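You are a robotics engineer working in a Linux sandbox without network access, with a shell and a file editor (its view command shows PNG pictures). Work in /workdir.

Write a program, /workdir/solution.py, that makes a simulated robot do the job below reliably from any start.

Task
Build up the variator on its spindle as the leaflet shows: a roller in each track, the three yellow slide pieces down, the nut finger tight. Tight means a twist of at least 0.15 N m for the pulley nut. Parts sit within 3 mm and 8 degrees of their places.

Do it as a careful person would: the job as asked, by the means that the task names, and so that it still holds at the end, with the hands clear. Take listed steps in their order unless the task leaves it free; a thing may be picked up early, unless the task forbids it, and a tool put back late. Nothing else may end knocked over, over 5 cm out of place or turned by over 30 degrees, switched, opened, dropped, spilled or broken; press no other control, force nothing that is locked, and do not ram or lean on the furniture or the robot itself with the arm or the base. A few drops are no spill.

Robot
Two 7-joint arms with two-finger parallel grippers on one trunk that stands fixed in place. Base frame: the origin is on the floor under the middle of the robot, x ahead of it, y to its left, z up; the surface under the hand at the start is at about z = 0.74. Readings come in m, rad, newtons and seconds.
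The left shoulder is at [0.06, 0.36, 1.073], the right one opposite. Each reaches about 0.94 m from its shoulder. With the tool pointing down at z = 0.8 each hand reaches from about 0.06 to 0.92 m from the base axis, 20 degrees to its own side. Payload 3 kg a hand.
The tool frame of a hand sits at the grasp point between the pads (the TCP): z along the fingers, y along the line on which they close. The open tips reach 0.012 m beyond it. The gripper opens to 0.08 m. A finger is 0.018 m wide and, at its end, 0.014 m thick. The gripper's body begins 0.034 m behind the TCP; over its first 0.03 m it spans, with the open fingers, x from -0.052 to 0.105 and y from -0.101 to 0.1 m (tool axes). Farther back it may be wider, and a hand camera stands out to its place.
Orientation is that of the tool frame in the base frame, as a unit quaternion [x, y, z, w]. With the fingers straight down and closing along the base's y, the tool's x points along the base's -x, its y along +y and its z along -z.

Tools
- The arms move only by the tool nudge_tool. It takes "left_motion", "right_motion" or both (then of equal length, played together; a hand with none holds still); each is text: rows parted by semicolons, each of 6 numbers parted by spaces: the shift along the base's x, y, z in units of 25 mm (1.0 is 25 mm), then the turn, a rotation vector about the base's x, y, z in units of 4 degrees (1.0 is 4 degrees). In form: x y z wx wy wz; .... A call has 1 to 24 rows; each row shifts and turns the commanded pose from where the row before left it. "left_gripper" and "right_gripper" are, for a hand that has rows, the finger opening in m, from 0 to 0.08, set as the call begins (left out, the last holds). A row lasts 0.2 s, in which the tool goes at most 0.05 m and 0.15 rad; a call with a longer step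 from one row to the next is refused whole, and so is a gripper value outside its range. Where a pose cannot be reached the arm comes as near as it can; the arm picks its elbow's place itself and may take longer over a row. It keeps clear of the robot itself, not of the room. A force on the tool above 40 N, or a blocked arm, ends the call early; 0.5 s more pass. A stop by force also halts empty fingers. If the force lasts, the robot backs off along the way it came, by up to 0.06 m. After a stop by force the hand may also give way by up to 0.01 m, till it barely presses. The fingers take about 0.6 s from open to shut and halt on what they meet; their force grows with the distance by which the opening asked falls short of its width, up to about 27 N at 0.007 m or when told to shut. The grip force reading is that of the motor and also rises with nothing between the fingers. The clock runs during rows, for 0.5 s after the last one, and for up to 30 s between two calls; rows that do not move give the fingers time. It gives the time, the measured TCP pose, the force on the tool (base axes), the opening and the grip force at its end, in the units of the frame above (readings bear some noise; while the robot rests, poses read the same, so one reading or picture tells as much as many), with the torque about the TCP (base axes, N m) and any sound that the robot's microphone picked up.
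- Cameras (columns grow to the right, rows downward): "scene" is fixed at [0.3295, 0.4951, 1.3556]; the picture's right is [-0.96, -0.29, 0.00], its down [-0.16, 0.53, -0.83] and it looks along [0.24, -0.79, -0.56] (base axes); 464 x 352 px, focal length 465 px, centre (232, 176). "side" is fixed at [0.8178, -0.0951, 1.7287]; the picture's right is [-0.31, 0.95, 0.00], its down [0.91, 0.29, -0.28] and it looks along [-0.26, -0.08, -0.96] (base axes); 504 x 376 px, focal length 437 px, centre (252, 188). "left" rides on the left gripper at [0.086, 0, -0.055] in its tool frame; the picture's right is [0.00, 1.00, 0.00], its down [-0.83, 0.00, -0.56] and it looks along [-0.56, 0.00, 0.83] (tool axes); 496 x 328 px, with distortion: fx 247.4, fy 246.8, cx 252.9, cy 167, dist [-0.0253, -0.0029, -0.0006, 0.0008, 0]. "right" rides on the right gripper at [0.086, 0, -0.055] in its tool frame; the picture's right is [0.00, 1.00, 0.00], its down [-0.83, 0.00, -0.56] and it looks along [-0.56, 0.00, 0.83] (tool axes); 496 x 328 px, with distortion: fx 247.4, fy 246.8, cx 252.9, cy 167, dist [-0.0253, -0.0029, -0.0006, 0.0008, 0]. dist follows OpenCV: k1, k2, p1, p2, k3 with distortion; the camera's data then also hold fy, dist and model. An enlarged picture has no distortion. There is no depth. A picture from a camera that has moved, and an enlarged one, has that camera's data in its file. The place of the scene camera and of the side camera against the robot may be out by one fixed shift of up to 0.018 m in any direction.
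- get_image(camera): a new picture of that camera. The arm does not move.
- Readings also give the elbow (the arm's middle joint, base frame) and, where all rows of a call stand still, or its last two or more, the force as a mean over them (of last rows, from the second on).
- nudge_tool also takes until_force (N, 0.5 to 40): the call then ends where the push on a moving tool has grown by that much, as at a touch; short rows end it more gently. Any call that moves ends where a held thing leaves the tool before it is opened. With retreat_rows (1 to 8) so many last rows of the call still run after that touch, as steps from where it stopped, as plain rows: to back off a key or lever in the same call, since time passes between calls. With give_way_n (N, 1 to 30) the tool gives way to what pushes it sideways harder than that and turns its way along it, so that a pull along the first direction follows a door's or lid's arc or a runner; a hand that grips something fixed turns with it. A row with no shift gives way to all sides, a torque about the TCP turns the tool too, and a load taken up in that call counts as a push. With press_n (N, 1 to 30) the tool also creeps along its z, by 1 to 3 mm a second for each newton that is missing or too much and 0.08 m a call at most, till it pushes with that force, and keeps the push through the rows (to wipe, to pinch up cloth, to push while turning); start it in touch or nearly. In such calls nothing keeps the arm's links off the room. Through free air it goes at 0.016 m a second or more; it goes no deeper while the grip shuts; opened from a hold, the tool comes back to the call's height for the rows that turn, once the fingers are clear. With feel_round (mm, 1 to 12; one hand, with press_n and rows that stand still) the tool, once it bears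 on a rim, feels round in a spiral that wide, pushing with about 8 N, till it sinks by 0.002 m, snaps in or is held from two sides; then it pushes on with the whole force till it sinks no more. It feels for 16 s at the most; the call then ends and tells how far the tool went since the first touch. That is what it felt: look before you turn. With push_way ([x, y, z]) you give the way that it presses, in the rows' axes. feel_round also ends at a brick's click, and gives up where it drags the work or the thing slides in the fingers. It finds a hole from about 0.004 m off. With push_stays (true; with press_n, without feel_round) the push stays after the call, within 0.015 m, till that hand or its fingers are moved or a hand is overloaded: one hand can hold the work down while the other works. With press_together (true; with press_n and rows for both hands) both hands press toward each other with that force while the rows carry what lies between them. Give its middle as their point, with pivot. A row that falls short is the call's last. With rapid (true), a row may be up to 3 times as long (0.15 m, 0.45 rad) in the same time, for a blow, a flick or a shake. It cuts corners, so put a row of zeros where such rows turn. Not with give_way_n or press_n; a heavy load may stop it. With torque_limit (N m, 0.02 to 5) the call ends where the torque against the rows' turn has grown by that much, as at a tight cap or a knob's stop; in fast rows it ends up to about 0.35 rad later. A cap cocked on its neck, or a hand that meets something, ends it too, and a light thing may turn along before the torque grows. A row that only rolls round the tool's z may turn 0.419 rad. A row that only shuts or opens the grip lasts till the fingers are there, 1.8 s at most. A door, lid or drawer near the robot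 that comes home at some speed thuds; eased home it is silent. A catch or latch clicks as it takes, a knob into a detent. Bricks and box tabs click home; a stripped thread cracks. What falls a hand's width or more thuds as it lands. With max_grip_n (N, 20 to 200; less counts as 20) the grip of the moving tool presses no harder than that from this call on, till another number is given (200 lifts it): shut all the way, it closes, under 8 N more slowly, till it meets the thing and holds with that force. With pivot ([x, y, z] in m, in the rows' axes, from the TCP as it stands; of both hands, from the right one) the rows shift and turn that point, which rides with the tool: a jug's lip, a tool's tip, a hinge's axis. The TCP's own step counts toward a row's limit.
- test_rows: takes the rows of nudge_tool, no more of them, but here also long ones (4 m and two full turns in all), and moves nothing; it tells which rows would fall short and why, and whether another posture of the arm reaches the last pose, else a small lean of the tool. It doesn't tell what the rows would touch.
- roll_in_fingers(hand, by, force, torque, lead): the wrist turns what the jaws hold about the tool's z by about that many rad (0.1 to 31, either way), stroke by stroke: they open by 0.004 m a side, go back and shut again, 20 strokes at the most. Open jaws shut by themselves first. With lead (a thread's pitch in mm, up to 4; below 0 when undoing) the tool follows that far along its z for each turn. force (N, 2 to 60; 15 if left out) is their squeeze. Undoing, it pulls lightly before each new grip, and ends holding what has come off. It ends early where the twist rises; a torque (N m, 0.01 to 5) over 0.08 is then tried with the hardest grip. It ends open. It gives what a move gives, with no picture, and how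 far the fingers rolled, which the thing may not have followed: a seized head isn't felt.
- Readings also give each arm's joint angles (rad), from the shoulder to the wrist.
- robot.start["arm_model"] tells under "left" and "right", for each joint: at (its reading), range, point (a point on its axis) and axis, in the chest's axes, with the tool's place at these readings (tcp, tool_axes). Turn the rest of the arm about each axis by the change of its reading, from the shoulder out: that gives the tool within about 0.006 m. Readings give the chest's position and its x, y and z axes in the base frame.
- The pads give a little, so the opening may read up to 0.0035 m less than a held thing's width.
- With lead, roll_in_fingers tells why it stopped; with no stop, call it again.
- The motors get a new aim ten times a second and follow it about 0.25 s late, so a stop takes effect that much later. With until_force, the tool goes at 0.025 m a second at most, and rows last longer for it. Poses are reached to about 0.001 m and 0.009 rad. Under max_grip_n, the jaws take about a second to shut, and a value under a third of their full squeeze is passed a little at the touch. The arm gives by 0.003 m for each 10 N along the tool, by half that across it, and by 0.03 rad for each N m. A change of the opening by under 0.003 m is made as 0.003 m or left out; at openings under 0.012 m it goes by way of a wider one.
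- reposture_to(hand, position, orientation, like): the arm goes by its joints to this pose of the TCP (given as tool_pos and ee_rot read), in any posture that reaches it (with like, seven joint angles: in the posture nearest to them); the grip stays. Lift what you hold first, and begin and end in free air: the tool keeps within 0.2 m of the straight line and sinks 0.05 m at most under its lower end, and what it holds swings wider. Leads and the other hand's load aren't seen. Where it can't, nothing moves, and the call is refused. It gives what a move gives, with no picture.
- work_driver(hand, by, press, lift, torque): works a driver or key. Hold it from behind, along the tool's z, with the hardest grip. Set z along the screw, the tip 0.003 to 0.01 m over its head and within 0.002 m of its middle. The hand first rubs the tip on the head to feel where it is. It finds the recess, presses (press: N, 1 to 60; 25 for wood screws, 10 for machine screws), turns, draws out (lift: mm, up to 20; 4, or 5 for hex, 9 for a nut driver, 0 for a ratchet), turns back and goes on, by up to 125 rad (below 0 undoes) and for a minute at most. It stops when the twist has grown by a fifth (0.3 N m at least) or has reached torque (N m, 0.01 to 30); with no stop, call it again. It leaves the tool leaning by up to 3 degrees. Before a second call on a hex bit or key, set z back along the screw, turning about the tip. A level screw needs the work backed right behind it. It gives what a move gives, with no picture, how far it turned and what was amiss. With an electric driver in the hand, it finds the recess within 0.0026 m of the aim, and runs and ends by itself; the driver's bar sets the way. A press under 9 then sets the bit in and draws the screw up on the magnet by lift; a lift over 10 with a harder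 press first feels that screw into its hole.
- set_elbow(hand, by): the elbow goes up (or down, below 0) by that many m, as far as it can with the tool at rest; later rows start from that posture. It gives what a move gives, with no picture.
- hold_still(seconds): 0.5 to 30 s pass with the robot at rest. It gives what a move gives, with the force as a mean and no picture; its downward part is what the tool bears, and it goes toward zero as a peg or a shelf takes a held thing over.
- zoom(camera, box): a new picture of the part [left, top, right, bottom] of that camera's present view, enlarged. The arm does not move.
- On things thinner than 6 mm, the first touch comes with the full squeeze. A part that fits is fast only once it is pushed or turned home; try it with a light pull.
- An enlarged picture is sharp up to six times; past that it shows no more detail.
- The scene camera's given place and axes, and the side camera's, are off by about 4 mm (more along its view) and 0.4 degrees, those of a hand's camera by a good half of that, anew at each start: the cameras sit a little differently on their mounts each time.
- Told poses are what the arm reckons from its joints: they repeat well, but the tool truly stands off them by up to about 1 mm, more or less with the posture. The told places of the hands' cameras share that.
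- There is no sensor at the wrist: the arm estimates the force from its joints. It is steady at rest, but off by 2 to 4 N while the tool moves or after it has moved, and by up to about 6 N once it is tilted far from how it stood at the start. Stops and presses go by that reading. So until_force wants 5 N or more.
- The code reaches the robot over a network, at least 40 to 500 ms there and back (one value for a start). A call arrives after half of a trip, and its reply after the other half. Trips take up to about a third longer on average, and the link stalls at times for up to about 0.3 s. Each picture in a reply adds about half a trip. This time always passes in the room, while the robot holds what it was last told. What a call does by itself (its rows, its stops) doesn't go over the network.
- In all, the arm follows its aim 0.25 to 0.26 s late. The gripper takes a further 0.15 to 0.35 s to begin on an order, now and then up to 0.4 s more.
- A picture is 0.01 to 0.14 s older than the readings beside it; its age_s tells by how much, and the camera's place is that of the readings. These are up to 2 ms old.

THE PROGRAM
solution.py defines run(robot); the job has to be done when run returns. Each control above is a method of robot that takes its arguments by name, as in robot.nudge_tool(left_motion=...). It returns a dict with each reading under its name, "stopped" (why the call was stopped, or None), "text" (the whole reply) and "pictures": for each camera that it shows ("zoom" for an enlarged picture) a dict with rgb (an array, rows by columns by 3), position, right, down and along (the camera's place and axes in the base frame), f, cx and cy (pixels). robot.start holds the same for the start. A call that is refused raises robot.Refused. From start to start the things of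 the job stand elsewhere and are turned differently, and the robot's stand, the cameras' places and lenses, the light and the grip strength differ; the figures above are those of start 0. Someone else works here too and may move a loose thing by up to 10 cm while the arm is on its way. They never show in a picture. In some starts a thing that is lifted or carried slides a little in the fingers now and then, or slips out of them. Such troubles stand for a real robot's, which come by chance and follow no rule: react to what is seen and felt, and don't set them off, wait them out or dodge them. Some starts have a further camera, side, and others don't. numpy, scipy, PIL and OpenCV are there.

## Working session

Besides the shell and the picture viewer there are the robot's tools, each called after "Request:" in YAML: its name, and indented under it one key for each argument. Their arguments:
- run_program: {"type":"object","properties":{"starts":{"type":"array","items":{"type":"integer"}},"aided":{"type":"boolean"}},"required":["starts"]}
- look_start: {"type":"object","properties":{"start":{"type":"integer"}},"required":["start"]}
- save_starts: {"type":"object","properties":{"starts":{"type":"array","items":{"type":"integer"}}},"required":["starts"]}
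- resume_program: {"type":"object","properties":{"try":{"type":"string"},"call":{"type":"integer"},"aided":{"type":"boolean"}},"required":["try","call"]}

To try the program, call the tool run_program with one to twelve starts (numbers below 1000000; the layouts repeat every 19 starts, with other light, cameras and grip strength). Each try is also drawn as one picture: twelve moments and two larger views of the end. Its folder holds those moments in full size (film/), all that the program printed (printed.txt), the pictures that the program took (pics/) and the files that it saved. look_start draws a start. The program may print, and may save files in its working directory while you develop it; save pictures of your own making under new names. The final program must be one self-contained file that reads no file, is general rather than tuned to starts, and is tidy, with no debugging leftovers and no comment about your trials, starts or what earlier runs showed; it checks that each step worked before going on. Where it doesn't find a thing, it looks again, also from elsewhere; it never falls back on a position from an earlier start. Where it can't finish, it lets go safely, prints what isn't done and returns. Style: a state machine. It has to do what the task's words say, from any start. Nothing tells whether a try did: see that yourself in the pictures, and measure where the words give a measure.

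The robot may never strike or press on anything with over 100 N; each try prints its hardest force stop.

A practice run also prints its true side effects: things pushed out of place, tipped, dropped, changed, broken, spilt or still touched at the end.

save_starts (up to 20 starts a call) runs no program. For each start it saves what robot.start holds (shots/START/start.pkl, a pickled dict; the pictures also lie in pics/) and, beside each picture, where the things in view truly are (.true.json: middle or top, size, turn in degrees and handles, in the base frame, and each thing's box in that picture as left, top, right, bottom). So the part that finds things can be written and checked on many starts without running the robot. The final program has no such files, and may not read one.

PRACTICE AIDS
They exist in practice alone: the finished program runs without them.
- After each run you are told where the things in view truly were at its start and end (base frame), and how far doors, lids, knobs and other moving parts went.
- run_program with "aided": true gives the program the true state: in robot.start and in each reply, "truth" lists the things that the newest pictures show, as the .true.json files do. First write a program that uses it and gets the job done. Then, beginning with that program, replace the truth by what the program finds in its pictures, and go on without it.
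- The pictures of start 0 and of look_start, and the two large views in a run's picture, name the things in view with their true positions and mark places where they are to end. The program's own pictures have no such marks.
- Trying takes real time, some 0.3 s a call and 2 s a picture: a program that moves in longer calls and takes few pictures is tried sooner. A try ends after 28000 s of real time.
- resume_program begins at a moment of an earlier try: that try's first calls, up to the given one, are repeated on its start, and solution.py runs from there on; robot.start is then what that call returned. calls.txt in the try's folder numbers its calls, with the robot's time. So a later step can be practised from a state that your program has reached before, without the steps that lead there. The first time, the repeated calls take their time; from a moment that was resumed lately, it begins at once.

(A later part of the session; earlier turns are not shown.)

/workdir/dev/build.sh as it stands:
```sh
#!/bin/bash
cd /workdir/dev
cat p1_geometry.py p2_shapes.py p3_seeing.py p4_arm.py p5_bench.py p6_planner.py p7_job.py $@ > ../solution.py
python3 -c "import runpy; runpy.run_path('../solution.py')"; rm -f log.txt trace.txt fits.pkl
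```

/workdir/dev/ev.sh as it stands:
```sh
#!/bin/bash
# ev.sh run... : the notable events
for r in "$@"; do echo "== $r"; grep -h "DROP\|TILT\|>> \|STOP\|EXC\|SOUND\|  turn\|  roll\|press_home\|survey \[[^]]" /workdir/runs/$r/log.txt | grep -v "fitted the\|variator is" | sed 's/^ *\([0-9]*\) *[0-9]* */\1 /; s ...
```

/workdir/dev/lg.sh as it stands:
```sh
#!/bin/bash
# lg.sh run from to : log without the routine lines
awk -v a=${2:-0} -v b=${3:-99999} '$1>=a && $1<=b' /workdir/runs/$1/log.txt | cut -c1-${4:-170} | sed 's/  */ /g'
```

```bash
cd /workdir/dev; ./ev.sh 039_start{1,2,4,5,7,10} | cut -c1-1500
```

```text
== 039_start1
122 set roller aside|145 set slide piece aside|274 DROP roller [91.5 13.2 96.8]|278 fit: part left fingers|436 set roller aside|499 DROP ramp plate [ -86.4 -112.2 77.5]|502 fit: part left fingers|628 set slide piece aside|643 DROP slide piece [ 23. -73.9 87.4]|647 fit: part left fingers|682 survey ['slide piece']|708 set slide piece aside|774 set slide piece aside|802 set slide piece aside|847 take: hand met something above washer|942 DROP nut [ 61.8 -30.6 108.7]|946 fit: part left fingers|976 survey ['nut']|1003 set nut aside|1040 set nut aside|1128 roll None 17.8|1188 roll None 15.71|1223 roll TQ 4.08|1233 turn None 20.5 27.8 0.04|1237 tightened nut with 0.31 N m or more|
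== 039_start2
185 take: roller is not between fingers|338 DROP roller [-59.4 4. 111.3]|342 fit: part left fingers|410 survey ['roller']|522 set roller aside|625 survey ['roller']|691 survey ['roller']|691 roller is nowhere to be seen|697 not fitted: roller, ramp plate, slide piece, washer, nut|
== 039_start4
155 set roller aside|181 set roller aside|329 DROP roller [ 42.9 12.8 111.1]|334 fit: part left fingers|505 roller cannot be taken|516 not fitted: roller, ramp plate, slide piece, washer, nut|
== 039_start5
114 survey ['roller']|294 DROP roller [-19.2 79.6 96.5]|298 fit: part left fingers|447 set roller aside|518 set roller aside|551 inspect: a roller no longer sits right|587 choose press_home |650 DROP ramp plate [-58.8 -11. 108.5]|654 fit: part left fingers|718 survey ['ramp plate']|780 survey ['ramp plate']|780 ramp plate is nowhere to be seen|785 not fitted: ramp plate, slide piece, washer, nut|
== 039_start7
123 set washer aside|378 DROP ramp plate [-13.4 -22.9 132.3]|381 fit: part left fingers|428 take: fingers shut to 0.0 mm on ramp plate|473 take: fingers shut to 0.0 mm on ramp plate|517 survey ['ramp plate']|534 take: fingers shut to 0.0 mm on ramp plate|578 survey ['ramp plate']|595 take: fingers shut to 0.0 mm on ramp plate|638 survey ['ramp plate']|658 take: fingers shut to 0.0 mm on ramp plate|706 survey ['ramp plate']|727 take: fingers shut to 0.0 mm on ramp plate|775 survey ['ramp plate']|794 take: fingers shut to 0.0 mm on ramp plate|841 survey ['ramp plate']|858 take: fingers shut to 0.0 mm on ramp plate|913 survey ['ramp plate']|930 take: fingers shut to 0.0 mm on ramp plate|975 take: fingers shut to 0.0 mm on ramp plate|1019 survey ['ramp plate']|1038 take: fingers shut to 0.0 mm on ramp plate|1083 survey ['ramp plate']|1101 take: fingers shut to 0.0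 mm on ramp plate|1146 survey ['ramp plate']|1164 take: fingers shut to 0.0 mm on ramp plate|1211 survey ['ramp plate']|1231 take: fingers shut to 0.0 mm on ramp plate|1280 survey ['ramp plate']|1299 take: fingers shut to 0.0 mm on ramp plate|1346 survey ['ramp plate']|1366 take: fingers shut to 0.0 mm on ramp plate|1420 survey ['ramp plate']|1475 survey ['ramp plate']|1475 ramp plate is nowhere to be seen|1479 not fitted: ramp plate, slide piece, washer, nut|
== 039_start10
93 set boss aside|254 DROP roller [ -2.5 -44.1 131.1]|257 fit: part left fingers|307 survey ['roller']|367 set roller aside|421 set roller aside|492 set roller aside|578 set ramp plate aside|599 DROP ramp plate [ -2.3 -46.1 119.1]|603 fit: part left fingers|651 take: fingers shut to 0.0 mm on ramp plate|697 survey ['ramp plate']|715 take: fingers shut to 0.0 mm on ramp plate|761 survey ['ramp plate']|782 take: fingers shut to 0.0 mm on ramp plate|830 survey ['ramp plate']|849 take: fingers shut to 0.0 mm on ramp plate|896 survey ['ramp plate']|915 take: fingers shut to 0.0 mm on ramp plate|963 survey ['ramp plate']|982 take: fingers shut to 0.0 mm on ramp plate|1031 survey ['ramp plate']|1052 take: fingers shut to 0.0 mm on ramp plate|1101 survey ['ramp plate']|1122 take: fingers shut to 0.0 mm on ramp plate|1200 survey ['ramp plate']|1278 survey ['ramp plate']|1278 ramp plate is nowhere to be seen|1282 not fitted: ramp plate, slide piece, washer, nut|
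```

```bash
cd /workdir/runs; for d in 0[1-3]*; do [ -f $d/log.txt ] || continue; n=$(grep -c " taken " $d/log.txt); [ $n -lt 2 ] && continue; awk -v d=$d -v n=$n '/ taken /{k++; tk=$1} /choose approach/{kind=$5} /DROP/{dr=$1} /left the fingers|degrees off in the/{ if ($1-dr>8 || dr=="") {s=s sprintf(" [t%d grasp%d %s +%ds %s]",$1,k,kind,$1-tk,($0~/left the/)?"SLIP":"slide")} } END{printf "%s n=%d%s\n",d,n,s}' $d/log.txt; done | tr -d "(',"| awk '{ if (NF>2) print; else {c++; split($2,a,"="); t+=a[2]} } END{print c" runs without, "t" grasps"}'
```

```text
020_start0 n=10 [t285 grasp6 roller +13s SLIP]
020_start1 n=9 [t375 grasp8 roller +5s slide]
026_start0 n=18 [t648 grasp17 nut +24s SLIP]
026_start1 n=20 [t320 grasp8 roller +7s slide]
027_start2 n=8 [t227 grasp4 roller +7s slide]
027_start3 n=12 [t102 grasp1 sliding +26s SLIP] [t148 grasp1 sliding +72s SLIP] [t198 grasp2 sliding +2s SLIP] [t249 grasp2 sliding +53s SLIP] [t295 grasp2 sliding +99s SLIP] [t419 grasp5 roller +2s SLIP]
027_start4 n=11 [t419 grasp8 roller +4s slide] [t492 grasp10 roller +1s SLIP]
027_start5 n=11 [t279 grasp5 roller +14s slide] [t325 grasp6 roller +18s slide] [t434 grasp8 roller +16s slide] [t476 grasp9 roller +14s slide] [t523 grasp10 roller +16s slide] [t566 grasp11 roller +15s slide]
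027_start6 n=18 [t526 grasp12 slide +25s SLIP] [t640 grasp16 washer +2s slide]
029_start10 n=21 [t576 grasp19 washer +7s slide]
032_start15 n=22 [t165 grasp4 sliding +4s SLIP]
032_start17 n=23 [t670 grasp20 washer +5s slide]
032_start18 n=20 [t158 grasp3 sliding +4s SLIP]
29 runs without, 433 grasps
```

```bash
cd /workdir/dev; ./build.sh dbg.py; rm -rf ../runs/01* ../runs/02[0-8]*
```

```text
(no output)
```

Request:
run_program:
  starts: [19,22,25,28,30,31,32,33,34,35,36,37]

```text
start 19: the program ran to its end; ended at 808 s after 426 calls; force stops 0; side effects: none; picture: runs/040_start19/film.png
truly, at the start (base frame, m): pulley boss middle [0.536, -0.164, 0.755], turned -128.0 degrees; sliding sheave middle [0.694, -0.342, 0.76], turned -125.0 degrees; roller weight middle [0.762, -0.122, 0.749], turned -148.0 degrees; roller weight middle [0.757, -0.016, 0.749], turned -145.0 degrees; roller weight middle [0.832, 0.016, 0.749], turned 113.0 degrees; roller weight middle [0.509, -0.063, 0.749], turned -89.0 degrees; roller weight middle [0.488, 0.022, 0.749], turned 47.0 degrees; roller weight middle [0.712, -0.143, 0.749], turned -82.0 degrees; ramp plate middle [0.512, -0.415, 0.753], turned 12.0 degrees; slide piece middle [0.561, -0.083, 0.748], turned 138.0 degrees; slide piece middle [0.447, -0.186, 0.748], turned -133.0 degrees; slide piece middle [0.54, 0.039, 0.748], turned 37.0 degrees; pulley washer middle [0.771, -0.163, 0.747], turned -85.0 degrees; pulley nut middle [0.549, -0.223, 0.747], turned -29.0 degrees; clutch bolt middle [0.678, 0.223, 0.755], turned -90.0 degrees; clutch bolt middle [0.628, 0.223, 0.755], turned -90.0 degrees
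truly, at the end (base frame, m): pulley boss middle [0.633, -0.185, 0.785], turned -135.0 degrees; sliding sheave middle [0.633, -0.185, 0.79], turned -91.0 degrees; roller weight middle [0.633, -0.213, 0.79], turned 89.0 degrees; roller weight middle [0.657, -0.199, 0.79], turned 149.0 degrees; roller weight middle [0.608, -0.198, 0.79], turned -151.0 degrees; roller weight middle [0.634, -0.157, 0.79], turned -91.0 degrees; roller weight middle [0.658, -0.172, 0.79], turned 29.0 degrees; roller weight middle [0.609, -0.171, 0.79], turned -31.0 degrees; ramp plate middle [0.633, -0.185, 0.807], turned -92.0 degrees; slide piece middle [0.654, -0.224, 0.804], turned -61.0 degrees; slide piece middle [0.588, -0.184, 0.804], turned 179.0 degrees; slide piece middle [0.656, -0.147, 0.804], turned 59.0 degrees; pulley washer middle [0.633, -0.185, 0.815], turned -167.0 degrees; pulley nut middle [0.633, -0.185, 0.823], turned -81.0 degrees; leaflet middle [0.904, -0.232, 0.873], turned -90.0 degrees; steel plate middle [0.615, 0.117, 0.751], turned -90.0 degrees
tightened the nut with 0.48 N m or more
the variator is built up and the nut is tight

start 22: the program ran to its end; ended at 939 s after 679 calls; force stops 0; side effects: none; picture: runs/040_start22/film.png
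truly, at the start (base frame, m): pulley boss middle [0.594, -0.47, 0.755], turned -22.0 degrees; sliding sheave middle [0.709, -0.395, 0.76], turned 160.0 degrees; roller weight middle [0.471, -0.07, 0.749], turned 136.0 degrees; roller weight middle [0.496, -0.233, 0.749], turned -82.0 degrees; roller weight middle [0.524, -0.175, 0.749], turned 137.0 degrees; roller weight middle [0.804, -0.021, 0.749], turned 101.0 degrees; roller weight middle [0.453, -0.236, 0.749], turned -49.0 degrees; roller weight middle [0.563, -0.145, 0.749], turned 97.0 degrees; ramp plate middle [0.564, -0.327, 0.754], turned -85.0 degrees; slide piece middle [0.53, -0.235, 0.748], turned -131.0 degrees; slide piece middle [0.794, -0.162, 0.748], turned -89.0 degrees; slide piece middle [0.478, -0.129, 0.748], turned -121.0 degrees; pulley washer middle [0.741, -0.197, 0.741], turned -57.0 degrees; pulley nut middle [0.539, -0.084, 0.747], turned 173.0 degrees; steel plate middle [0.49, 0.067, 0.751], turned -90.0 degrees; steel plate middle [0.615, 0.067, 0.751], turned -90.0 degrees
truly, at the end (base frame, m): pulley boss middle [0.633, -0.235, 0.785], turned 42.0 degrees; sliding sheave middle [0.633, -0.235, 0.79], turned 151.0 degrees; roller weight middle [0.632, -0.207, 0.79], turned 91.0 degrees; roller weight middle [0.496, -0.233, 0.749], turned -82.0 degrees; roller weight middle [0.658, -0.249, 0.79], turned 151.0 degrees; roller weight middle [0.804, -0.021, 0.749], turned 101.0 degrees; roller weight middle [0.609, -0.221, 0.79], turned -30.0 degrees; roller weight middle [0.657, -0.219, 0.793], turned -143.0 degrees; ramp plate middle [0.564, -0.327, 0.754], turned -85.0 degrees; slide piece middle [0.53, -0.235, 0.748], turned -131.0 degrees; slide piece middle [0.794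, -0.162, 0.748], turned -89.0 degrees; slide piece middle [0.478, -0.129, 0.748], turned -121.0 degrees; pulley washer middle [0.741, -0.197, 0.741], turned -57.0 degrees; pulley nut middle [0.539, -0.084, 0.747], turned 173.0 degrees; leaflet middle [0.948, -0.274, 0.873], turned -92.0 degrees; steel plate middle [0.615, 0.067, 0.751], turned -90.0 degrees
the roller stopped 10.8 mm above its seat
the roller stopped 10.9 mm above its seat
the roller stopped 10.7 mm above its seat
fit: the roller does not go down
the roller stopped 11.2 mm above its seat
the roller stopped 11.3 mm above its seat
the roller stopped 11.4 mm above its seat
fit: the roller does not go down
the roller stopped 11.0 mm above its seat
the roller stopped 11.0 mm above its seat
the roller stopped 11.0 mm above its seat
fit: the roller does not go down
the roller stopped 10.8 mm above its seat
the roller stopped 10.8 mm above its seat
the roller stopped 10.7 mm above its seat
fit: the roller does not go down
the roller stopped 10.7 mm above its seat
the roller stopped 11.0 mm above its seat
the roller stopped 10.8 mm above its seat
fit: the roller does not go down
the roller stopped 11.1 mm above its seat
the roller stopped 11.3 mm above its seat
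the roller stopped 11.4 mm above its seat
fit: the roller does not go down
the roller stopped 11.5 mm above its seat
the roller stopped 11.4 mm above its seat
the roller stopped 11.7 mm above its seat
fit: the roller does not go down
the roller stopped 11.5 mm above its seat
the roller stopped 11.3 mm above its seat
the roller stopped 11.6 mm above its seat
fit: the roller does not go down
the roller stopped 11.8 mm above its seat
the roller stopped 11.5 mm above its seat
the roller stopped 11.6 mm above its seat
fit: the roller does not go down
the roller stopped 11.5 mm above its seat
the roller stopped 11.4 mm above its seat
the roller stopped 11.6 mm above its seat
fit: the roller does not go down
the roller stopped 11.4 mm above its seat
the roller stopped 11.8 mm above its seat
the roller stopped 11.6 mm above its seat
fit: the roller does not go down
the roller stopped 11.7 mm above its seat
the roller stopped 11.8 mm above its seat
the roller stopped 11.6 mm above its seat
fit: the roller does not go down
not fitted: roller, ramp plate, slide piece, washer, nut

start 25: the program ran to its end; ended at 892 s after 451 calls; force stops 0; side effects: none; picture: runs/040_start25/film.png
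truly, at the start (base frame, m): pulley boss middle [0.333, -0.259, 0.755], turned -48.0 degrees; sliding sheave middle [0.588, -0.535, 0.76], turned -16.0 degrees; roller weight middle [0.319, -0.145, 0.749], turned -176.0 degrees; roller weight middle [0.601, -0.188, 0.749], turned 29.0 degrees; roller weight middle [0.309, -0.195, 0.749], turned 103.0 degrees; roller weight middle [0.523, -0.204, 0.749], turned -77.0 degrees; roller weight middle [0.683, -0.31, 0.749], turned 96.0 degrees; roller weight middle [0.323, -0.35, 0.749], turned -139.0 degrees; ramp plate middle [0.334, -0.535, 0.747], turned 115.0 degrees; slide piece middle [0.477, -0.48, 0.748], turned -171.0 degrees; slide piece middle [0.474, -0.381, 0.748], turned 54.0 degrees; slide piece middle [0.558, -0.217, 0.748], turned 120.0 degrees; pulley washer middle [0.629, -0.313, 0.741], turned -112.0 degrees; pulley nut middle [0.573, -0.334, 0.747], turned 141.0 degrees; steel plate middle [0.59, 0.017, 0.751], turned -90.0 degrees; steel plate middle [0.465, 0.017, 0.751], turned -90.0 degrees
truly, at the end (base frame, m): pulley boss middle [0.483, -0.285, 0.785], turned -78.0 degrees; sliding sheave middle [0.483, -0.285, 0.79], turned 31.0 degrees; roller weight middle [0.508, -0.299, 0.79], turned 151.0 degrees; roller weight middle [0.459, -0.3, 0.79], turned 31.0 degrees; roller weight middle [0.483, -0.314, 0.79], turned 91.0 degrees; roller weight middle [0.458, -0.272, 0.79], turned 151.0 degrees; roller weight middle [0.507, -0.271, 0.79], turned -148.0 degrees; roller weight middle [0.482, -0.257, 0.79], turned 91.0 degrees; ramp plate middle [0.483, -0.285, 0.807], turned 31.0 degrees; slide piece middle [0.438, -0.286, 0.804], turned -179.0 degrees; slide piece middle [0.505, -0.247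, 0.804], turned 61.0 degrees; slide piece middle [0.506, -0.323, 0.804], turned -59.0 degrees; pulley washer middle [0.482, -0.285, 0.815], turned 94.0 degrees; pulley nut middle [0.483, -0.285, 0.823], turned 142.0 degrees; steel plate middle [0.465, 0.017, 0.751], turned -90.0 degrees; leaflet middle [0.822, -0.331, 0.873], turned -90.0 degrees
tightened the nut with 0.25 N m or more
the variator is built up and the nut is tight

start 28: the program ran to its end; ended at 822 s after 419 calls; force stops 0; side effects: none; picture: runs/040_start28/film.png
truly, at the start (base frame, m): pulley boss middle [0.523, -0.103, 0.755], turned -99.0 degrees; sliding sheave middle [0.55, -0.338, 0.76], turned -100.0 degrees; roller weight middle [0.311, -0.004, 0.749], turned -86.0 degrees; roller weight middle [0.387, -0.199, 0.749], turned -61.0 degrees; roller weight middle [0.679, -0.217, 0.749], turned -53.0 degrees; roller weight middle [0.399, -0.133, 0.749], turned 124.0 degrees; roller weight middle [0.631, -0.108, 0.749], turned -38.0 degrees; roller weight middle [0.304, -0.165, 0.749], turned 84.0 degrees; ramp plate middle [0.324, -0.281, 0.754], turned 86.0 degrees; slide piece middle [0.394, -0.007, 0.748], turned 168.0 degrees; slide piece middle [0.638, 0.007, 0.748], turned -54.0 degrees; slide piece middle [0.653, -0.308, 0.748], turned -25.0 degrees; pulley washer middle [0.574, -0.222, 0.741], turned -71.0 degrees; pulley nut middle [0.639, -0.063, 0.747], turned 57.0 degrees; steel plate middle [0.465, 0.117, 0.751], turned -90.0 degrees; steel plate middle [0.34, 0.117, 0.751], turned -90.0 degrees
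truly, at the end (base frame, m): pulley boss middle [0.484, -0.185, 0.785], turned -113.0 degrees; sliding sheave middle [0.484, -0.185, 0.79], turned 26.0 degrees; roller weight middle [0.485, -0.157, 0.79], turned -92.0 degrees; roller weight middle [0.507, -0.201, 0.79], turned -34.0 degrees; roller weight middle [0.509, -0.173, 0.79], turned 26.0 degrees; roller weight middle [0.482, -0.213, 0.79], turned 86.0 degrees; roller weight middle [0.461, -0.169, 0.79], turned -34.0 degrees; roller weight middle [0.459, -0.198, 0.79], turned 26.0 degrees; ramp plate middle [0.483, -0.185, 0.807], turned 26.0 degrees; slide piece middle [0.439, -0.182, 0.804], turned 176.0 degrees; slide piece middle [0.503, -0.225, 0.804], turned -64.0 degrees; slide piece middle [0.508, -0.149, 0.804], turned 56.0 degrees; pulley washer middle [0.482, -0.185, 0.815], turned -110.0 degrees; pulley nut middle [0.483, -0.185, 0.823], turned 40.0 degrees; friction plate middle [0.341, 0.343, 0.752], turned -90.0 degrees; release bearing middle [0.34, 0.227, 0.745], turned -90.0 degrees
the slide piece stopped 4.6 mm above its seat
tightened the nut with 0.39 N m or more
the variator is built up and the nut is tight

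start 30: the program ran to its end; ended at 920 s after 435 calls; force stops 0; side effects: none; picture: runs/040_start30/film.png
truly, at the start (base frame, m): pulley boss middle [0.471, -0.404, 0.757], turned 180.0 degrees; sliding sheave middle [0.664, -0.462, 0.76], turned -159.0 degrees; roller weight middle [0.712, -0.154, 0.749], turned 146.0 degrees; roller weight middle [0.678, -0.346, 0.749], turned 158.0 degrees; roller weight middle [0.49, -0.229, 0.749], turned 34.0 degrees; roller weight middle [0.445, -0.269, 0.749], turned -142.0 degrees; roller weight middle [0.533, -0.191, 0.749], turned 62.0 degrees; roller weight middle [0.735, -0.075, 0.749], turned -143.0 degrees; ramp plate middle [0.421, -0.495, 0.754], turned -176.0 degrees; slide piece middle [0.488, -0.169, 0.748], turned -4.0 degrees; slide piece middle [0.493, -0.303, 0.748], turned -128.0 degrees; slide piece middle [0.4, -0.071, 0.748], turned 161.0 degrees; pulley washer middle [0.728, -0.195, 0.741], turned -96.0 degrees; pulley nut middle [0.725, -0.326, 0.747], turned -80.0 degrees; steel plate middle [0.44, 0.017, 0.751], turned -90.0 degrees; steel plate middle [0.565, 0.017, 0.751], turned -90.0 degrees
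truly, at the end (base frame, m): pulley boss middle [0.583, -0.285, 0.785], turned 154.0 degrees; sliding sheave middle [0.583, -0.285, 0.79], turned -91.0 degrees; roller weight middle [0.607, -0.299, 0.79], turned 149.0 degrees; roller weight middle [0.558, -0.271, 0.79], turned 149.0 degrees; roller weight middle [0.583, -0.257, 0.79], turned 89.0 degrees; roller weight middle [0.607, -0.272, 0.79], turned -151.0 degrees; roller weight middle [0.582, -0.313, 0.79], turned 89.0 degrees; roller weight middle [0.558, -0.299, 0.79], turned 29.0 degrees; ramp plate middle [0.583, -0.285, 0.807], turned 149.0 degrees; slide piece middle [0.604, -0.324, 0.804], turned -61.0 degrees; slide piece middle [0.606, -0.247, 0.804], turned 59.0 degrees; slide piece middle [0.539, -0.284, 0.804], turned 179.0 degrees; pulley washer middle [0.582, -0.285, 0.815], turned -97.0 degrees; pulley nut middle [0.583, -0.285, 0.823], turned -50.0 degrees; friction plate middle [0.441, 0.243, 0.752], turned -90.0 degrees; leaflet middle [0.903, -0.313, 0.873], turned -85.0 degrees
take: the roller is not between the fingers
tightened the nut with 0.46 N m or more
the variator is built up and the nut is tight

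start 31: the program ran to its end; ended at 876 s after 414 calls; force stops 0; side effects: none; picture: runs/040_start31/film.png
truly, at the start (base frame, m): pulley boss middle [0.463, -0.004, 0.755], turned 12.0 degrees; sliding sheave middle [0.69, -0.358, 0.76], turned 118.0 degrees; roller weight middle [0.507, -0.085, 0.749], turned -119.0 degrees; roller weight middle [0.401, -0.153, 0.749], turned 135.0 degrees; roller weight middle [0.759, -0.059, 0.749], turned -9.0 degrees; roller weight middle [0.709, -0.065, 0.749], turned -40.0 degrees; roller weight middle [0.662, -0.246, 0.749], turned -26.0 degrees; roller weight middle [0.628, -0.101, 0.749], turned 170.0 degrees; ramp plate middle [0.503, -0.412, 0.753], turned 1.0 degrees; slide piece middle [0.384, -0.31, 0.748], turned 82.0 degrees; slide piece middle [0.481, -0.25, 0.748], turned -121.0 degrees; slide piece middle [0.454, -0.07, 0.748], turned -37.0 degrees; pulley washer middle [0.713, -0.17, 0.749], turned -94.0 degrees; pulley nut middle [0.557, -0.303, 0.747], turned 159.0 degrees; steel plate middle [0.44, 0.117, 0.751], turned -90.0 degrees; steel plate middle [0.565, 0.117, 0.751], turned -90.0 degrees
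truly, at the end (base frame, m): pulley boss middle [0.583, -0.185, 0.785], turned -19.0 degrees; sliding sheave middle [0.583, -0.185, 0.79], turned 151.0 degrees; roller weight middle [0.559, -0.199, 0.79], turned -149.0 degrees; roller weight middle [0.583, -0.214, 0.79], turned 91.0 degrees; roller weight middle [0.607, -0.172, 0.79], turned 31.0 degrees; roller weight middle [0.608, -0.199, 0.79], turned -29.0 degrees; roller weight middle [0.558, -0.171, 0.79], turned -29.0 degrees; roller weight middle [0.583, -0.157, 0.79], turned -90.0 degrees; ramp plate middle [0.583, -0.185, 0.807], turned 30.0 degrees; slide piece middle [0.539, -0.185, 0.804], turned 180.0 degrees; slide piece middle [0.605, -0.147, 0.804], turned 60.0 degrees; slide piece middle [0.605, -0.223, 0.804], turned -60.0 degrees; pulley washer middle [0.582, -0.185, 0.815], turned -61.0 degrees; pulley nut middle [0.583, -0.185, 0.823], turned 101.0 degrees; leaflet middle [0.894, -0.193, 0.873], turned -89.0 degrees; friction plate middle [0.441, 0.343, 0.752], turned -90.0 degrees
tightened the nut with 0.46 N m or more
the variator is built up and the nut is tight

start 32: the program ran to its end; ended at 799 s after 439 calls; force stops 0; side effects: none; picture: runs/040_start32/film.png
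truly, at the start (base frame, m): pulley boss middle [0.329, -0.067, 0.755], turned 171.0 degrees; sliding sheave middle [0.59, -0.376, 0.76], turned -60.0 degrees; roller weight middle [0.585, -0.103, 0.749], turned -142.0 degrees; roller weight middle [0.354, -0.022, 0.749], turned 79.0 degrees; roller weight middle [0.632, -0.045, 0.749], turned 149.0 degrees; roller weight middle [0.64, -0.217, 0.749], turned -162.0 degrees; roller weight middle [0.491, -0.1, 0.749], turned -135.0 degrees; roller weight middle [0.392, -0.017, 0.749], turned -131.0 degrees; ramp plate middle [0.413, -0.281, 0.754], turned -139.0 degrees; slide piece middle [0.433, 0.014, 0.748], turned -93.0 degrees; slide piece middle [0.309, -0.195, 0.748], turned 28.0 degrees; slide piece middle [0.313, -0.108, 0.748], turned 9.0 degrees; pulley washer middle [0.583, -0.229, 0.741], turned -118.0 degrees; pulley nut middle [0.36, -0.152, 0.747], turned -23.0 degrees; steel plate middle [0.465, 0.117, 0.751], turned -90.0 degrees; steel plate middle [0.59, 0.117, 0.751], turned -90.0 degrees
truly, at the end (base frame, m): pulley boss middle [0.483, -0.185, 0.785], turned 93.0 degrees; sliding sheave middle [0.483, -0.185, 0.79], turned -93.0 degrees; roller weight middle [0.481, -0.212, 0.79], turned -93.0 degrees; roller weight middle [0.484, -0.157, 0.79], turned 87.0 degrees; roller weight middle [0.507, -0.2, 0.79], turned 147.0 degrees; roller weight middle [0.507, -0.172, 0.79], turned -153.0 degrees; roller weight middle [0.459, -0.17, 0.79], turned 147.0 degrees; roller weight middle [0.458, -0.198, 0.79], turned -153.0 degrees; ramp plate middle [0.483, -0.185, 0.807], turned 146.0 degrees; slide piece middle [0.439, -0.182, 0.804], turned 177.0 degrees; slide piece middle [0.507, -0.148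, 0.804], turned 57.0 degrees; slide piece middle [0.502, -0.224, 0.804], turned -63.0 degrees; pulley washer middle [0.483, -0.185, 0.815], turned -16.0 degrees; pulley nut middle [0.483, -0.185, 0.823], turned -23.0 degrees; friction plate middle [0.341, 0.343, 0.752], turned -90.0 degrees; release bearing middle [0.34, 0.227, 0.745], turned -90.0 degrees
tightened the nut with 0.46 N m or more
the variator is built up and the nut is tight

start 33: the program ran to its end; ended at 893 s after 460 calls; force stops 0; side effects: none; picture: runs/040_start33/film.png
truly, at the start (base frame, m): pulley boss middle [0.359, -0.271, 0.755], turned -116.0 degrees; sliding sheave middle [0.636, -0.444, 0.76], turned 166.0 degrees; roller weight middle [0.391, -0.218, 0.749], turned 138.0 degrees; roller weight middle [0.695, -0.317, 0.749], turned 18.0 degrees; roller weight middle [0.674, -0.073, 0.749], turned 57.0 degrees; roller weight middle [0.571, -0.159, 0.749], turned 91.0 degrees; roller weight middle [0.429, -0.028, 0.749], turned 13.0 degrees; roller weight middle [0.439, -0.138, 0.749], turned -148.0 degrees; ramp plate middle [0.484, -0.477, 0.747], turned 13.0 degrees; slide piece middle [0.669, -0.229, 0.748], turned -46.0 degrees; slide piece middle [0.414, -0.289, 0.748], turned 98.0 degrees; slide piece middle [0.51, -0.129, 0.748], turned 102.0 degrees; pulley washer middle [0.616, -0.336, 0.741], turned -60.0 degrees; pulley nut middle [0.425, -0.077, 0.747], turned 42.0 degrees; steel plate middle [0.39, 0.067, 0.751], turned -90.0 degrees; steel plate middle [0.515, 0.067, 0.751], turned -90.0 degrees
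truly, at the end (base frame, m): pulley boss middle [0.533, -0.235, 0.785], turned -111.0 degrees; sliding sheave middle [0.533, -0.235, 0.79], turned -86.0 degrees; roller weight middle [0.558, -0.247, 0.79], turned 154.0 degrees; roller weight middle [0.556, -0.219, 0.79], turned 34.0 degrees; roller weight middle [0.531, -0.207, 0.79], turned 94.0 degrees; roller weight middle [0.535, -0.263, 0.79], turned 95.0 degrees; roller weight middle [0.508, -0.223, 0.79], turned -26.0 degrees; roller weight middle [0.51, -0.251, 0.79], turned 34.0 degrees; ramp plate middle [0.533, -0.235, 0.807], turned 34.0 degrees; slide piece middle [0.558, -0.271, 0.804], turned -56.0 degrees; slide piece middle [0.552, -0.196, 0.804], turned 64.0 degrees; slide piece middle [0.489, -0.238, 0.804], turned -176.0 degrees; pulley washer middle [0.533, -0.234, 0.815], turned -148.0 degrees; pulley nut middle [0.533, -0.235, 0.823], turned 25.0 degrees; friction plate middle [0.391, 0.293, 0.752], turned -90.0 degrees; lifter plate middle [0.388, 0.404, 0.753], turned -90.0 degrees
inspect: a roller no longer sits right
tightened the nut with 0.25 N m or more
the variator is built up and the nut is tight

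start 34: the program ran to its end; ended at 1032 s after 454 calls; force stops 0; side effects: none; picture: runs/040_start34/film.png
truly, at the start (base frame, m): pulley boss middle [0.403, -0.539, 0.755], turned -23.0 degrees; sliding sheave middle [0.547, -0.506, 0.76], turned -65.0 degrees; roller weight middle [0.301, -0.25, 0.749], turned -46.0 degrees; roller weight middle [0.39, -0.134, 0.749], turned 91.0 degrees; roller weight middle [0.627, -0.194, 0.749], turned -7.0 degrees; roller weight middle [0.66, -0.157, 0.749], turned -114.0 degrees; roller weight middle [0.391, -0.192, 0.749], turned 115.0 degrees; roller weight middle [0.312, -0.084, 0.749], turned 137.0 degrees; ramp plate middle [0.391, -0.411, 0.757], turned -10.0 degrees; slide piece middle [0.65, -0.262, 0.748], turned 166.0 degrees; slide piece middle [0.374, -0.296, 0.748], turned 96.0 degrees; slide piece middle [0.552, -0.196, 0.748], turned -3.0 degrees; pulley washer middle [0.603, -0.272, 0.751], turned -118.0 degrees; pulley nut middle [0.503, -0.395, 0.747], turned 4.0 degrees; steel plate middle [0.465, 0.017, 0.751], turned -90.0 degrees; steel plate middle [0.34, 0.017, 0.751], turned -90.0 degrees
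truly, at the end (base frame, m): pulley boss middle [0.483, -0.285, 0.785], turned 133.0 degrees; sliding sheave middle [0.483, -0.285, 0.79], turned -94.0 degrees; roller weight middle [0.457, -0.297, 0.79], turned 25.0 degrees; roller weight middle [0.508, -0.273, 0.79], turned 25.0 degrees; roller weight middle [0.506, -0.3, 0.79], turned -34.0 degrees; roller weight middle [0.481, -0.314, 0.79], turned 86.0 degrees; roller weight middle [0.46, -0.269, 0.79], turned 146.0 degrees; roller weight middle [0.485, -0.257, 0.79], turned 86.0 degrees; ramp plate middle [0.483, -0.285, 0.807], turned 25.0 degrees; slide piece middle [0.439, -0.281, 0.804], turned 175.0 degrees; slide piece middle [0.502, -0.325, 0.804], turned -65.0 degrees; slide piece middle [0.508, -0.249, 0.804], turned 55.0 degrees; pulley washer middle [0.483, -0.284, 0.815], turned 95.0 degrees; pulley nut middle [0.483, -0.285, 0.823], turned -113.0 degrees; friction plate middle [0.341, 0.243, 0.752], turned -90.0 degrees; lifter plate middle [0.338, 0.354, 0.753], turned -90.0 degrees
tightened the nut with 0.44 N m or more
the variator is built up and the nut is tight

start 35: the program ran to its end; ended at 693 s after 360 calls; force stops 0; side effects: none; picture: runs/040_start35/film.png
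truly, at the start (base frame, m): pulley boss middle [0.428, -0.186, 0.755], turned -175.0 degrees; sliding sheave middle [0.608, -0.39, 0.76], turned 21.0 degrees; roller weight middle [0.475, -0.157, 0.749], turned -23.0 degrees; roller weight middle [0.752, -0.082, 0.749], turned 92.0 degrees; roller weight middle [0.663, -0.245, 0.749], turned 10.0 degrees; roller weight middle [0.429, -0.117, 0.749], turned 15.0 degrees; roller weight middle [0.782, 0.03, 0.749], turned 174.0 degrees; roller weight middle [0.583, -0.28, 0.749], turned -38.0 degrees; ramp plate middle [0.448, -0.441, 0.747], turned -74.0 degrees; slide piece middle [0.479, -0.008, 0.748], turned -135.0 degrees; slide piece middle [0.389, -0.241, 0.748], turned 92.0 degrees; slide piece middle [0.56, 0.037, 0.748], turned -33.0 degrees; pulley washer middle [0.688, -0.118, 0.741], turned -99.0 degrees; pulley nut middle [0.724, -0.23, 0.747], turned 79.0 degrees; clutch bolt middle [0.678, 0.223, 0.755], turned -90.0 degrees; clutch bolt middle [0.628, 0.223, 0.755], turned -90.0 degrees
truly, at the end (base frame, m): pulley boss middle [0.583, -0.185, 0.785], turned 134.0 degrees; sliding sheave middle [0.583, -0.185, 0.79], turned 27.0 degrees; roller weight middle [0.585, -0.158, 0.79], turned -92.0 degrees; roller weight middle [0.582, -0.213, 0.79], turned 87.0 degrees; roller weight middle [0.607, -0.2, 0.79], turned -33.0 degrees; roller weight middle [0.608, -0.173, 0.79], turned -152.0 degrees; ramp plate middle [0.583, -0.185, 0.807], turned 27.0 degrees; slide piece middle [0.539, -0.183, 0.804], turned 177.0 degrees; slide piece middle [0.603, -0.225, 0.804], turned -63.0 degrees; slide piece middle [0.607, -0.149, 0.804], turned 57.0 degrees; pulley washer middle [0.582, -0.185, 0.815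], turned 114.0 degrees; pulley nut middle [0.583, -0.185, 0.823], turned -78.0 degrees; friction plate middle [0.441, 0.343, 0.752], turned -90.0 degrees; release bearing middle [0.44, 0.227, 0.745], turned -90.0 degrees; steel plate middle [0.565, 0.117, 0.751], turned -90.0 degrees; leaflet middle [0.906, -0.249, 0.873], turned -97.0 degrees
tightened the nut with 0.39 N m or more
the variator is built up and the nut is tight

start 36: the program ran to its end; ended at 866 s after 476 calls; force stops 0; side effects: none; picture: runs/040_start36/film.png
truly, at the start (base frame, m): pulley boss middle [0.656, -0.128, 0.755], turned 152.0 degrees; sliding sheave middle [0.685, -0.298, 0.76], turned 114.0 degrees; roller weight middle [0.403, -0.173, 0.749], turned -62.0 degrees; roller weight middle [0.392, -0.235, 0.749], turned -12.0 degrees; roller weight middle [0.454, -0.231, 0.749], turned -79.0 degrees; roller weight middle [0.382, -0.011, 0.749], turned 154.0 degrees; roller weight middle [0.585, -0.262, 0.749], turned 13.0 degrees; roller weight middle [0.492, -0.022, 0.749], turned -128.0 degrees; ramp plate middle [0.419, -0.389, 0.754], turned -56.0 degrees; slide piece middle [0.524, -0.096, 0.748], turned -158.0 degrees; slide piece middle [0.479, -0.182, 0.748], turned -62.0 degrees; slide piece middle [0.489, -0.231, 0.748], turned 31.0 degrees; pulley washer middle [0.722, -0.17, 0.747], turned -88.0 degrees; pulley nut middle [0.757, -0.049, 0.747], turned 77.0 degrees; steel plate middle [0.565, 0.117, 0.751], turned -90.0 degrees; steel plate middle [0.44, 0.117, 0.751], turned -90.0 degrees
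truly, at the end (base frame, m): pulley boss middle [0.583, -0.185, 0.785], turned -175.0 degrees; sliding sheave middle [0.583, -0.185, 0.79], turned 31.0 degrees; roller weight middle [0.583, -0.157, 0.79], turned -89.0 degrees; roller weight middle [0.584, -0.213, 0.79], turned -89.0 degrees; roller weight middle [0.559, -0.2, 0.79], turned -149.0 degrees; roller weight middle [0.608, -0.198, 0.79], turned 151.0 degrees; roller weight middle [0.558, -0.171, 0.79], turned 151.0 degrees; roller weight middle [0.607, -0.171, 0.79], turned -149.0 degrees; ramp plate middle [0.583, -0.185, 0.807], turned 30.0 degrees; slide piece middle [0.606, -0.223, 0.804], turned -59.0 degrees; slide piece middle [0.539, -0.185, 0.804], turned -179.0 degrees; slide piece middle [0.605, -0.147, 0.804], turned 61.0 degrees; pulley washer middle [0.584, -0.185, 0.815], turned -58.0 degrees; pulley nut middle [0.583, -0.185, 0.823], turned 105.0 degrees; friction plate middle [0.441, 0.343, 0.752], turned -90.0 degrees; release bearing middle [0.44, 0.227, 0.745], turned -90.0 degrees
tightened the nut with 0.42 N m or more
the variator is built up and the nut is tight

start 37: the program ran to its end; ended at 883 s after 402 calls; force stops 0; side effects: none; picture: runs/040_start37/film.png
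truly, at the start (base frame, m): pulley boss middle [0.554, -0.22, 0.755], turned 2.0 degrees; sliding sheave middle [0.737, -0.349, 0.76], turned -18.0 degrees; roller weight middle [0.515, -0.103, 0.749], turned -102.0 degrees; roller weight middle [0.476, -0.141, 0.749], turned 21.0 degrees; roller weight middle [0.441, -0.052, 0.749], turned 69.0 degrees; roller weight middle [0.449, -0.239, 0.749], turned -142.0 degrees; roller weight middle [0.803, -0.054, 0.749], turned -89.0 degrees; roller weight middle [0.495, 0.018, 0.749], turned -74.0 degrees; ramp plate middle [0.519, -0.39, 0.755], turned 105.0 degrees; slide piece middle [0.465, -0.093, 0.748], turned -168.0 degrees; slide piece middle [0.744, -0.215, 0.748], turned -167.0 degrees; slide piece middle [0.487, -0.271, 0.748], turned 71.0 degrees; pulley washer middle [0.749, -0.157, 0.748], turned -75.0 degrees; pulley nut middle [0.755, 0.032, 0.747], turned -105.0 degrees; steel plate middle [0.49, 0.117, 0.751], turned -90.0 degrees; steel plate middle [0.615, 0.117, 0.751], turned -90.0 degrees
truly, at the end (base frame, m): pulley boss middle [0.633, -0.185, 0.785], turned -1.0 degrees; sliding sheave middle [0.633, -0.184, 0.79], turned 28.0 degrees; roller weight middle [0.608, -0.197, 0.79], turned -152.0 degrees; roller weight middle [0.657, -0.171, 0.79], turned 27.0 degrees; roller weight middle [0.657, -0.199, 0.79], turned -33.0 degrees; roller weight middle [0.609, -0.169, 0.79], turned -32.0 degrees; roller weight middle [0.632, -0.212, 0.79], turned 88.0 degrees; roller weight middle [0.634, -0.156, 0.79], turned -92.0 degrees; ramp plate middle [0.633, -0.185, 0.807], turned -93.0 degrees; slide piece middle [0.589, -0.182, 0.804], turned 177.0 degrees; slide piece middle [0.653, -0.224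, 0.804], turned -63.0 degrees; slide piece middle [0.657, -0.148, 0.804], turned 57.0 degrees; pulley washer middle [0.633, -0.185, 0.815], turned -173.0 degrees; pulley nut middle [0.633, -0.185, 0.823], turned -134.0 degrees; steel plate middle [0.615, 0.117, 0.751], turned -90.0 degrees; leaflet middle [0.957, -0.14, 0.873], turned -95.0 degrees
tightened the nut with 0.25 N m or more
the variator is built up and the nut is tight
```

```bash
cd /workdir/dev; ./lg.sh 040_start22 150 480 150 | grep -v "looks\|  sheave" | head -70; grep -c "fitted the roller" ../runs/040_start35/log.txt; grep -B8 -A10 "no longer" ../runs/040_start33/log.txt | cut -c1-130 | sed 's/  */ /g'
```

```text
 157 49 in hand True 0.85 [-0.2 -0. -0.3 -0. -0. -0. ]
 158 49 taken 13.1
 168 49 in hand True 0.83 [-0.2 -0.2 -0.2 0.1 0. -0. ]
 168 50 sheave 0.59 [ 0.8 0. 60. ] []
 176 51 creep True [ 0.2 0.4 5.9 -0.1 0.2 0. ] [ 0.3 -0.1 -0.6]
 180 51 let go at [-0.4 -0.1 2.6 -0.1 0.1 0. ]
 181 51 sheave 0.68 [ 0.2 1.2 60.1] []
 181 52 sits roller True 0.67 [-0.4 -0.5 0.8 0.3 -0.4]
 181 52 >> fitted the roller
 181 52 choose approach ('roller', 1, 'direct', [472.0, -72.0, 759.0], 'yaw', -44, 'lean', 0)
 186 53 approach take [472.2 -71.2 745. 0. 0. 136.3] True ('roller', 0, 'direct', [471.0, -70.0, 759.0], 'yaw', -44, 'lean', 0)
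 196 53 in hand True 0.85 [-0.3 0.2 -0.3 -0. 0. 0.1]
 197 53 taken 13.1
 205 53 in hand True 0.79 [-0.2 -0.1 -0.3 -0.1 -0. -0.1]
 205 54 sheave 0.59 [ 0.8 0.1 60.1] []
 214 54 creep True [ 0.4 -0.3 13.8 0.2 -0.4 0.1] [ 0.5 -0.5 1.4]
 214 54 >> the roller stopped 10.8 mm above its seat
 216 54 in hand True 0.78 [ 0. -0. 0. 0. 0. 0.]
 216 55 sheave 0.6 [ 0.9 0.5 60.3] []
 223 55 creep True [ 0. -0.2 13.9 -0.2 0.2 -0.2] [ 0.7 -1.8 0.6]
 223 55 >> the roller stopped 10.9 mm above its seat
 225 55 in hand True 0.77 [-0. 0. -0. -0. -0. -0.]
 225 56 sheave 0.6 [ 0.4 0.3 60.4] []
 233 56 creep True [ 1.2 -0.5 13.7 -0. 0.1 0.2] [-0.1 0.1 1.2]
 233 56 >> the roller stopped 10.7 mm above its seat
 235 56 >> fit: the roller does not go down
 237 56 in hand True 0.77 [-0. -0. -0. 0.3 0. 0.2]
 245 56 creep True [-0.3 -0.1 3.5 -0.1 0.1 0.1] [-0.2 0.5 -1.8]
 248 56 let go at [ 0.5 -0.4 -0.1 -0. 0.1 0. ]
 248 56 >> set the roller aside
 248 57 choose approach ('roller', 0, 'direct', [474.0, -68.0, 759.0], 'yaw', -60, 'lean', 0)
 249 57 approach take [472.9 -65.4 745. -0.1 -0.2 -59.7] True ('roller', 0, 'direct', [474.0, -67.0, 759.0], 'yaw', -60, 'lean', 0)
 256 57 in hand True 0.85 [-0.2 -0. -0.3 0. 0. 0.1]
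 258 57 taken 13.1
 264 58 in hand True 0.81 [-0.2 -0.2 -0.2 0.2 -0. 0. ]
 264 58 sheave 0.58 [ 0.8 0.2 60.7] []
 272 58 creep True [ 0.5 -0.3 6.5 0.1 0.1 -0.1] [-0.2 -1.1 -1.5]
 275 58 let go at [-0.3 -0.1 3.6 0.2 0.1 -0.1]
 275 59 sheave 0.57 [ 0.8 0.3 60.3] []
 275 60 sits roller True 0.8 [-0.4 -0.2 0.6 0. -0.1]
 275 60 >> fitted the roller
 275 60 choose approach ('roller', 1, 'direct', [451.0, -235.0, 759.0], 'yaw', -49, 'lean', 0)
 279 60 approach take [ 454.3 -237. 745. 0. 0. 130.9] True ('roller', 1, 'direct', [453.0, -235.0, 759.0], 'yaw', -49, 'lean', 0)
 286 60 in hand True 0.84 [-0.3 -0. -0.3 -0.1 -0. 0.1]
 287 60 taken 13.1
 294 61 in hand True 0.77 [-0.2 -0.1 -0.3 -0.1 -0. -0.2]
 294 62 sheave 0.61 [ 0.5 0.3 60.3] []
 301 62 creep True [ 0.8 -0.2 14.2 0. -0.1 0.2] [-0.3 -1.4 0.9]
 301 62 >> the roller stopped 11.2 mm above its seat
 303 62 in hand True 0.77 [ 0. -0. 0. -0. -0. -0.]
 303 63 sheave 0.59 [ 0.6 0.5 60.4] []
 310 63 creep True [-0.7 0.2 14.3 0.2 0.1 -0.3] [ 0.1 -1. 2.5]
 310 63 >> the roller stopped 11.3 mm above its seat
 312 63 in hand True 0.77 [ 0. 0. 0. -0. -0. -0.]
 312 64 sheave 0.6 [ 0.6 0.4 60.5] []
 319 64 creep True [ 0.3 -0. 14.4 -0.2 0. 0.1] [-0.5 0.1 0.8]
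 319 64 >> the roller stopped 11.4 mm above its seat
 321 64 >> fit: the roller does not go down
 322 64 in hand True 0.75 [-0. -0. -0. 0.2 0. 0.2]
 332 64 creep True [-0.4 0.1 3.3 0. -0.3 0.1] [ 0.4 -1.2 -0.5]
 334 64 let go at [-0.3 0.1 0. 0. -0.3 -0.1]
 334 64 >> set the roller aside
 334 64 choose approach ('roller', 1, 'direct', [443.0, -203.0, 759.0], 'yaw', -90, 'lean', 0)
 336 65 approach take [ 442.7 -205.3 745. 0. -0. 90.3] True ('roller', 1, 'direct', [443.0, -203.0, 759.0], 'yaw', -90, 'lean', 0)
 342 65 in hand True 0.86 [ 0. 0. 0. -0. 0. 0.2]
 344 65 taken 13.1
 351 65 in hand True 0.79 [ 0. -0.1 0. -0. 0. 0.1]
 351 66 sheave 0.62 [ 0.4 0.4 60.7] []
 358 66 creep True [ 0.5 -0.3 14. -0.2 -0.3 -0.2] [-0.5 -1.2 2.5]
 358 66 >> the roller stopped 11.0 mm above its seat
6
 433 71 let go at [-0.4 0.2 6.2 0.2 -0.2 0.3]
 435 72 sheave 0.61 [ -0.1 -0.1 -177.5] []
 435 72 sits roller True 0.73 [ 1.4 -0.5 -0.2 0. -0.1]
 435 72 >> fitted the roller
 435 72 choose inspect 
 435 73 sheave 0.62 [ -0.1 -0.2 -177.5] []
 435 73 sits roller True 0.78 [ 0.6 -0.5 0.2 0.7 0.1]
 440 74 sits roller False 0.68 [ 0.9 1.7 -3. 0.7 -0.3]
 440 74 >> inspect: a roller no longer sits right
 446 81 looks sliding sheave 0.12 False
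 446 82 looks ramp plate 0.71 True
 446 83 looks roller 0.0 False
 446 84 looks roller 0.53 False
 446 85 looks slide piece 0.42 True
 446 85 looks nut 0.74 True
 446 86 looks slide piece 0.64 True
 446 87 looks nut 0.24 True
 446 88 looks boss 0.21 True
 446 88 looks washer 0.21 True
```

```bash
cd /workdir/dev; ./lg.sh 040_start22 100 157 150 | grep -v "looks\|in hand" | tail -14; cat o6.py; python3 o6.py 040_start22 205,216 
```

```text
 101 35 let go at [-0.4 -0.4 -2.6 -0.1 -0.3 -0. ]
 101 35 sits boss True 0.83 [-0.8 -0.3 0.1 0.1 -0.2]
 101 35 >> fitted the boss
 101 36 choose approach ('sliding sheave', 1, 'direct', [709.0, -395.0, 772.0], 'yaw', -20, 'lean', 0)
 103 42 approach take [ 709. -394.6 735.8 0. 0. 69.7] True ('sliding sheave', 0, 'direct', [709.0, -395.0, 772.0], 'yaw', -20, 'lean',
 118 42 creep True [-0.1 -0.3 4. 0. -0. 0.1] [ 1.2 -0.8 -0.2]
 122 43 taken 31.7
 142 44 let go at [-0.3 0.6 -3.6 0.3 -0.2 -0. ]
 142 48 sits sliding sheave True 0.64 [ 0.6 -0.6 0.3 0.1 0. ]
 142 48 >> fitted the sliding sheave
 142 49 choose approach ('roller', 1, 'direct', [524.0, -177.0, 759.0], 'yaw', -44, 'lean', 0)
 148 49 approach take [ 524.3 -175.5 745. 0. -0. 136.9] True ('roller', 0, 'direct', [523.0, -174.0, 759.0], 'yaw', -43, 'lean', 0)
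from dv import *
run=sys.argv[1]; ts=[float(x) for x in sys.argv[2].split(',')]; only=sys.argv[3] if len(sys.argv)>3 else ''
ims=[]
for t,name,T,score,ok,d in fits(run):
    if any(abs(t-x)<1.01 for x in ts) and only in name:
        v=mkview(d); im=draw(v,[(KIND[name].shape,T)],0.9)
        cv2.putText(im,f'{t:.0f} {name} {score:.2f} {ok}',(4,14),0,0.5,(0,255,255),1); ims.append(im); print(t,name,round(score,2),ok,six(T),v.eye*1000)
sheet(ims[:12],3)
204.7 roller fit 0.79 True [ 633.7 -263.2  822.9   -0.2   -0.1  -89.6] [ 634.9 -170.   896. ]
204.7 sliding sheave fit 0.59 True [ 633.9 -235.3  765.9   -0.     0.    60.2] [ 634.9 -170.   896.1]
216.1 roller fit 0.78 True [ 634.1 -263.2  821.     0.2   -0.   -89.6] [ 635.1 -170.5  894.6]
216.1 sliding sheave fit 0.6 True [ 634.  -235.   765.9   -0.     0.    60.5] [ 635.1 -170.5  894.5]
```

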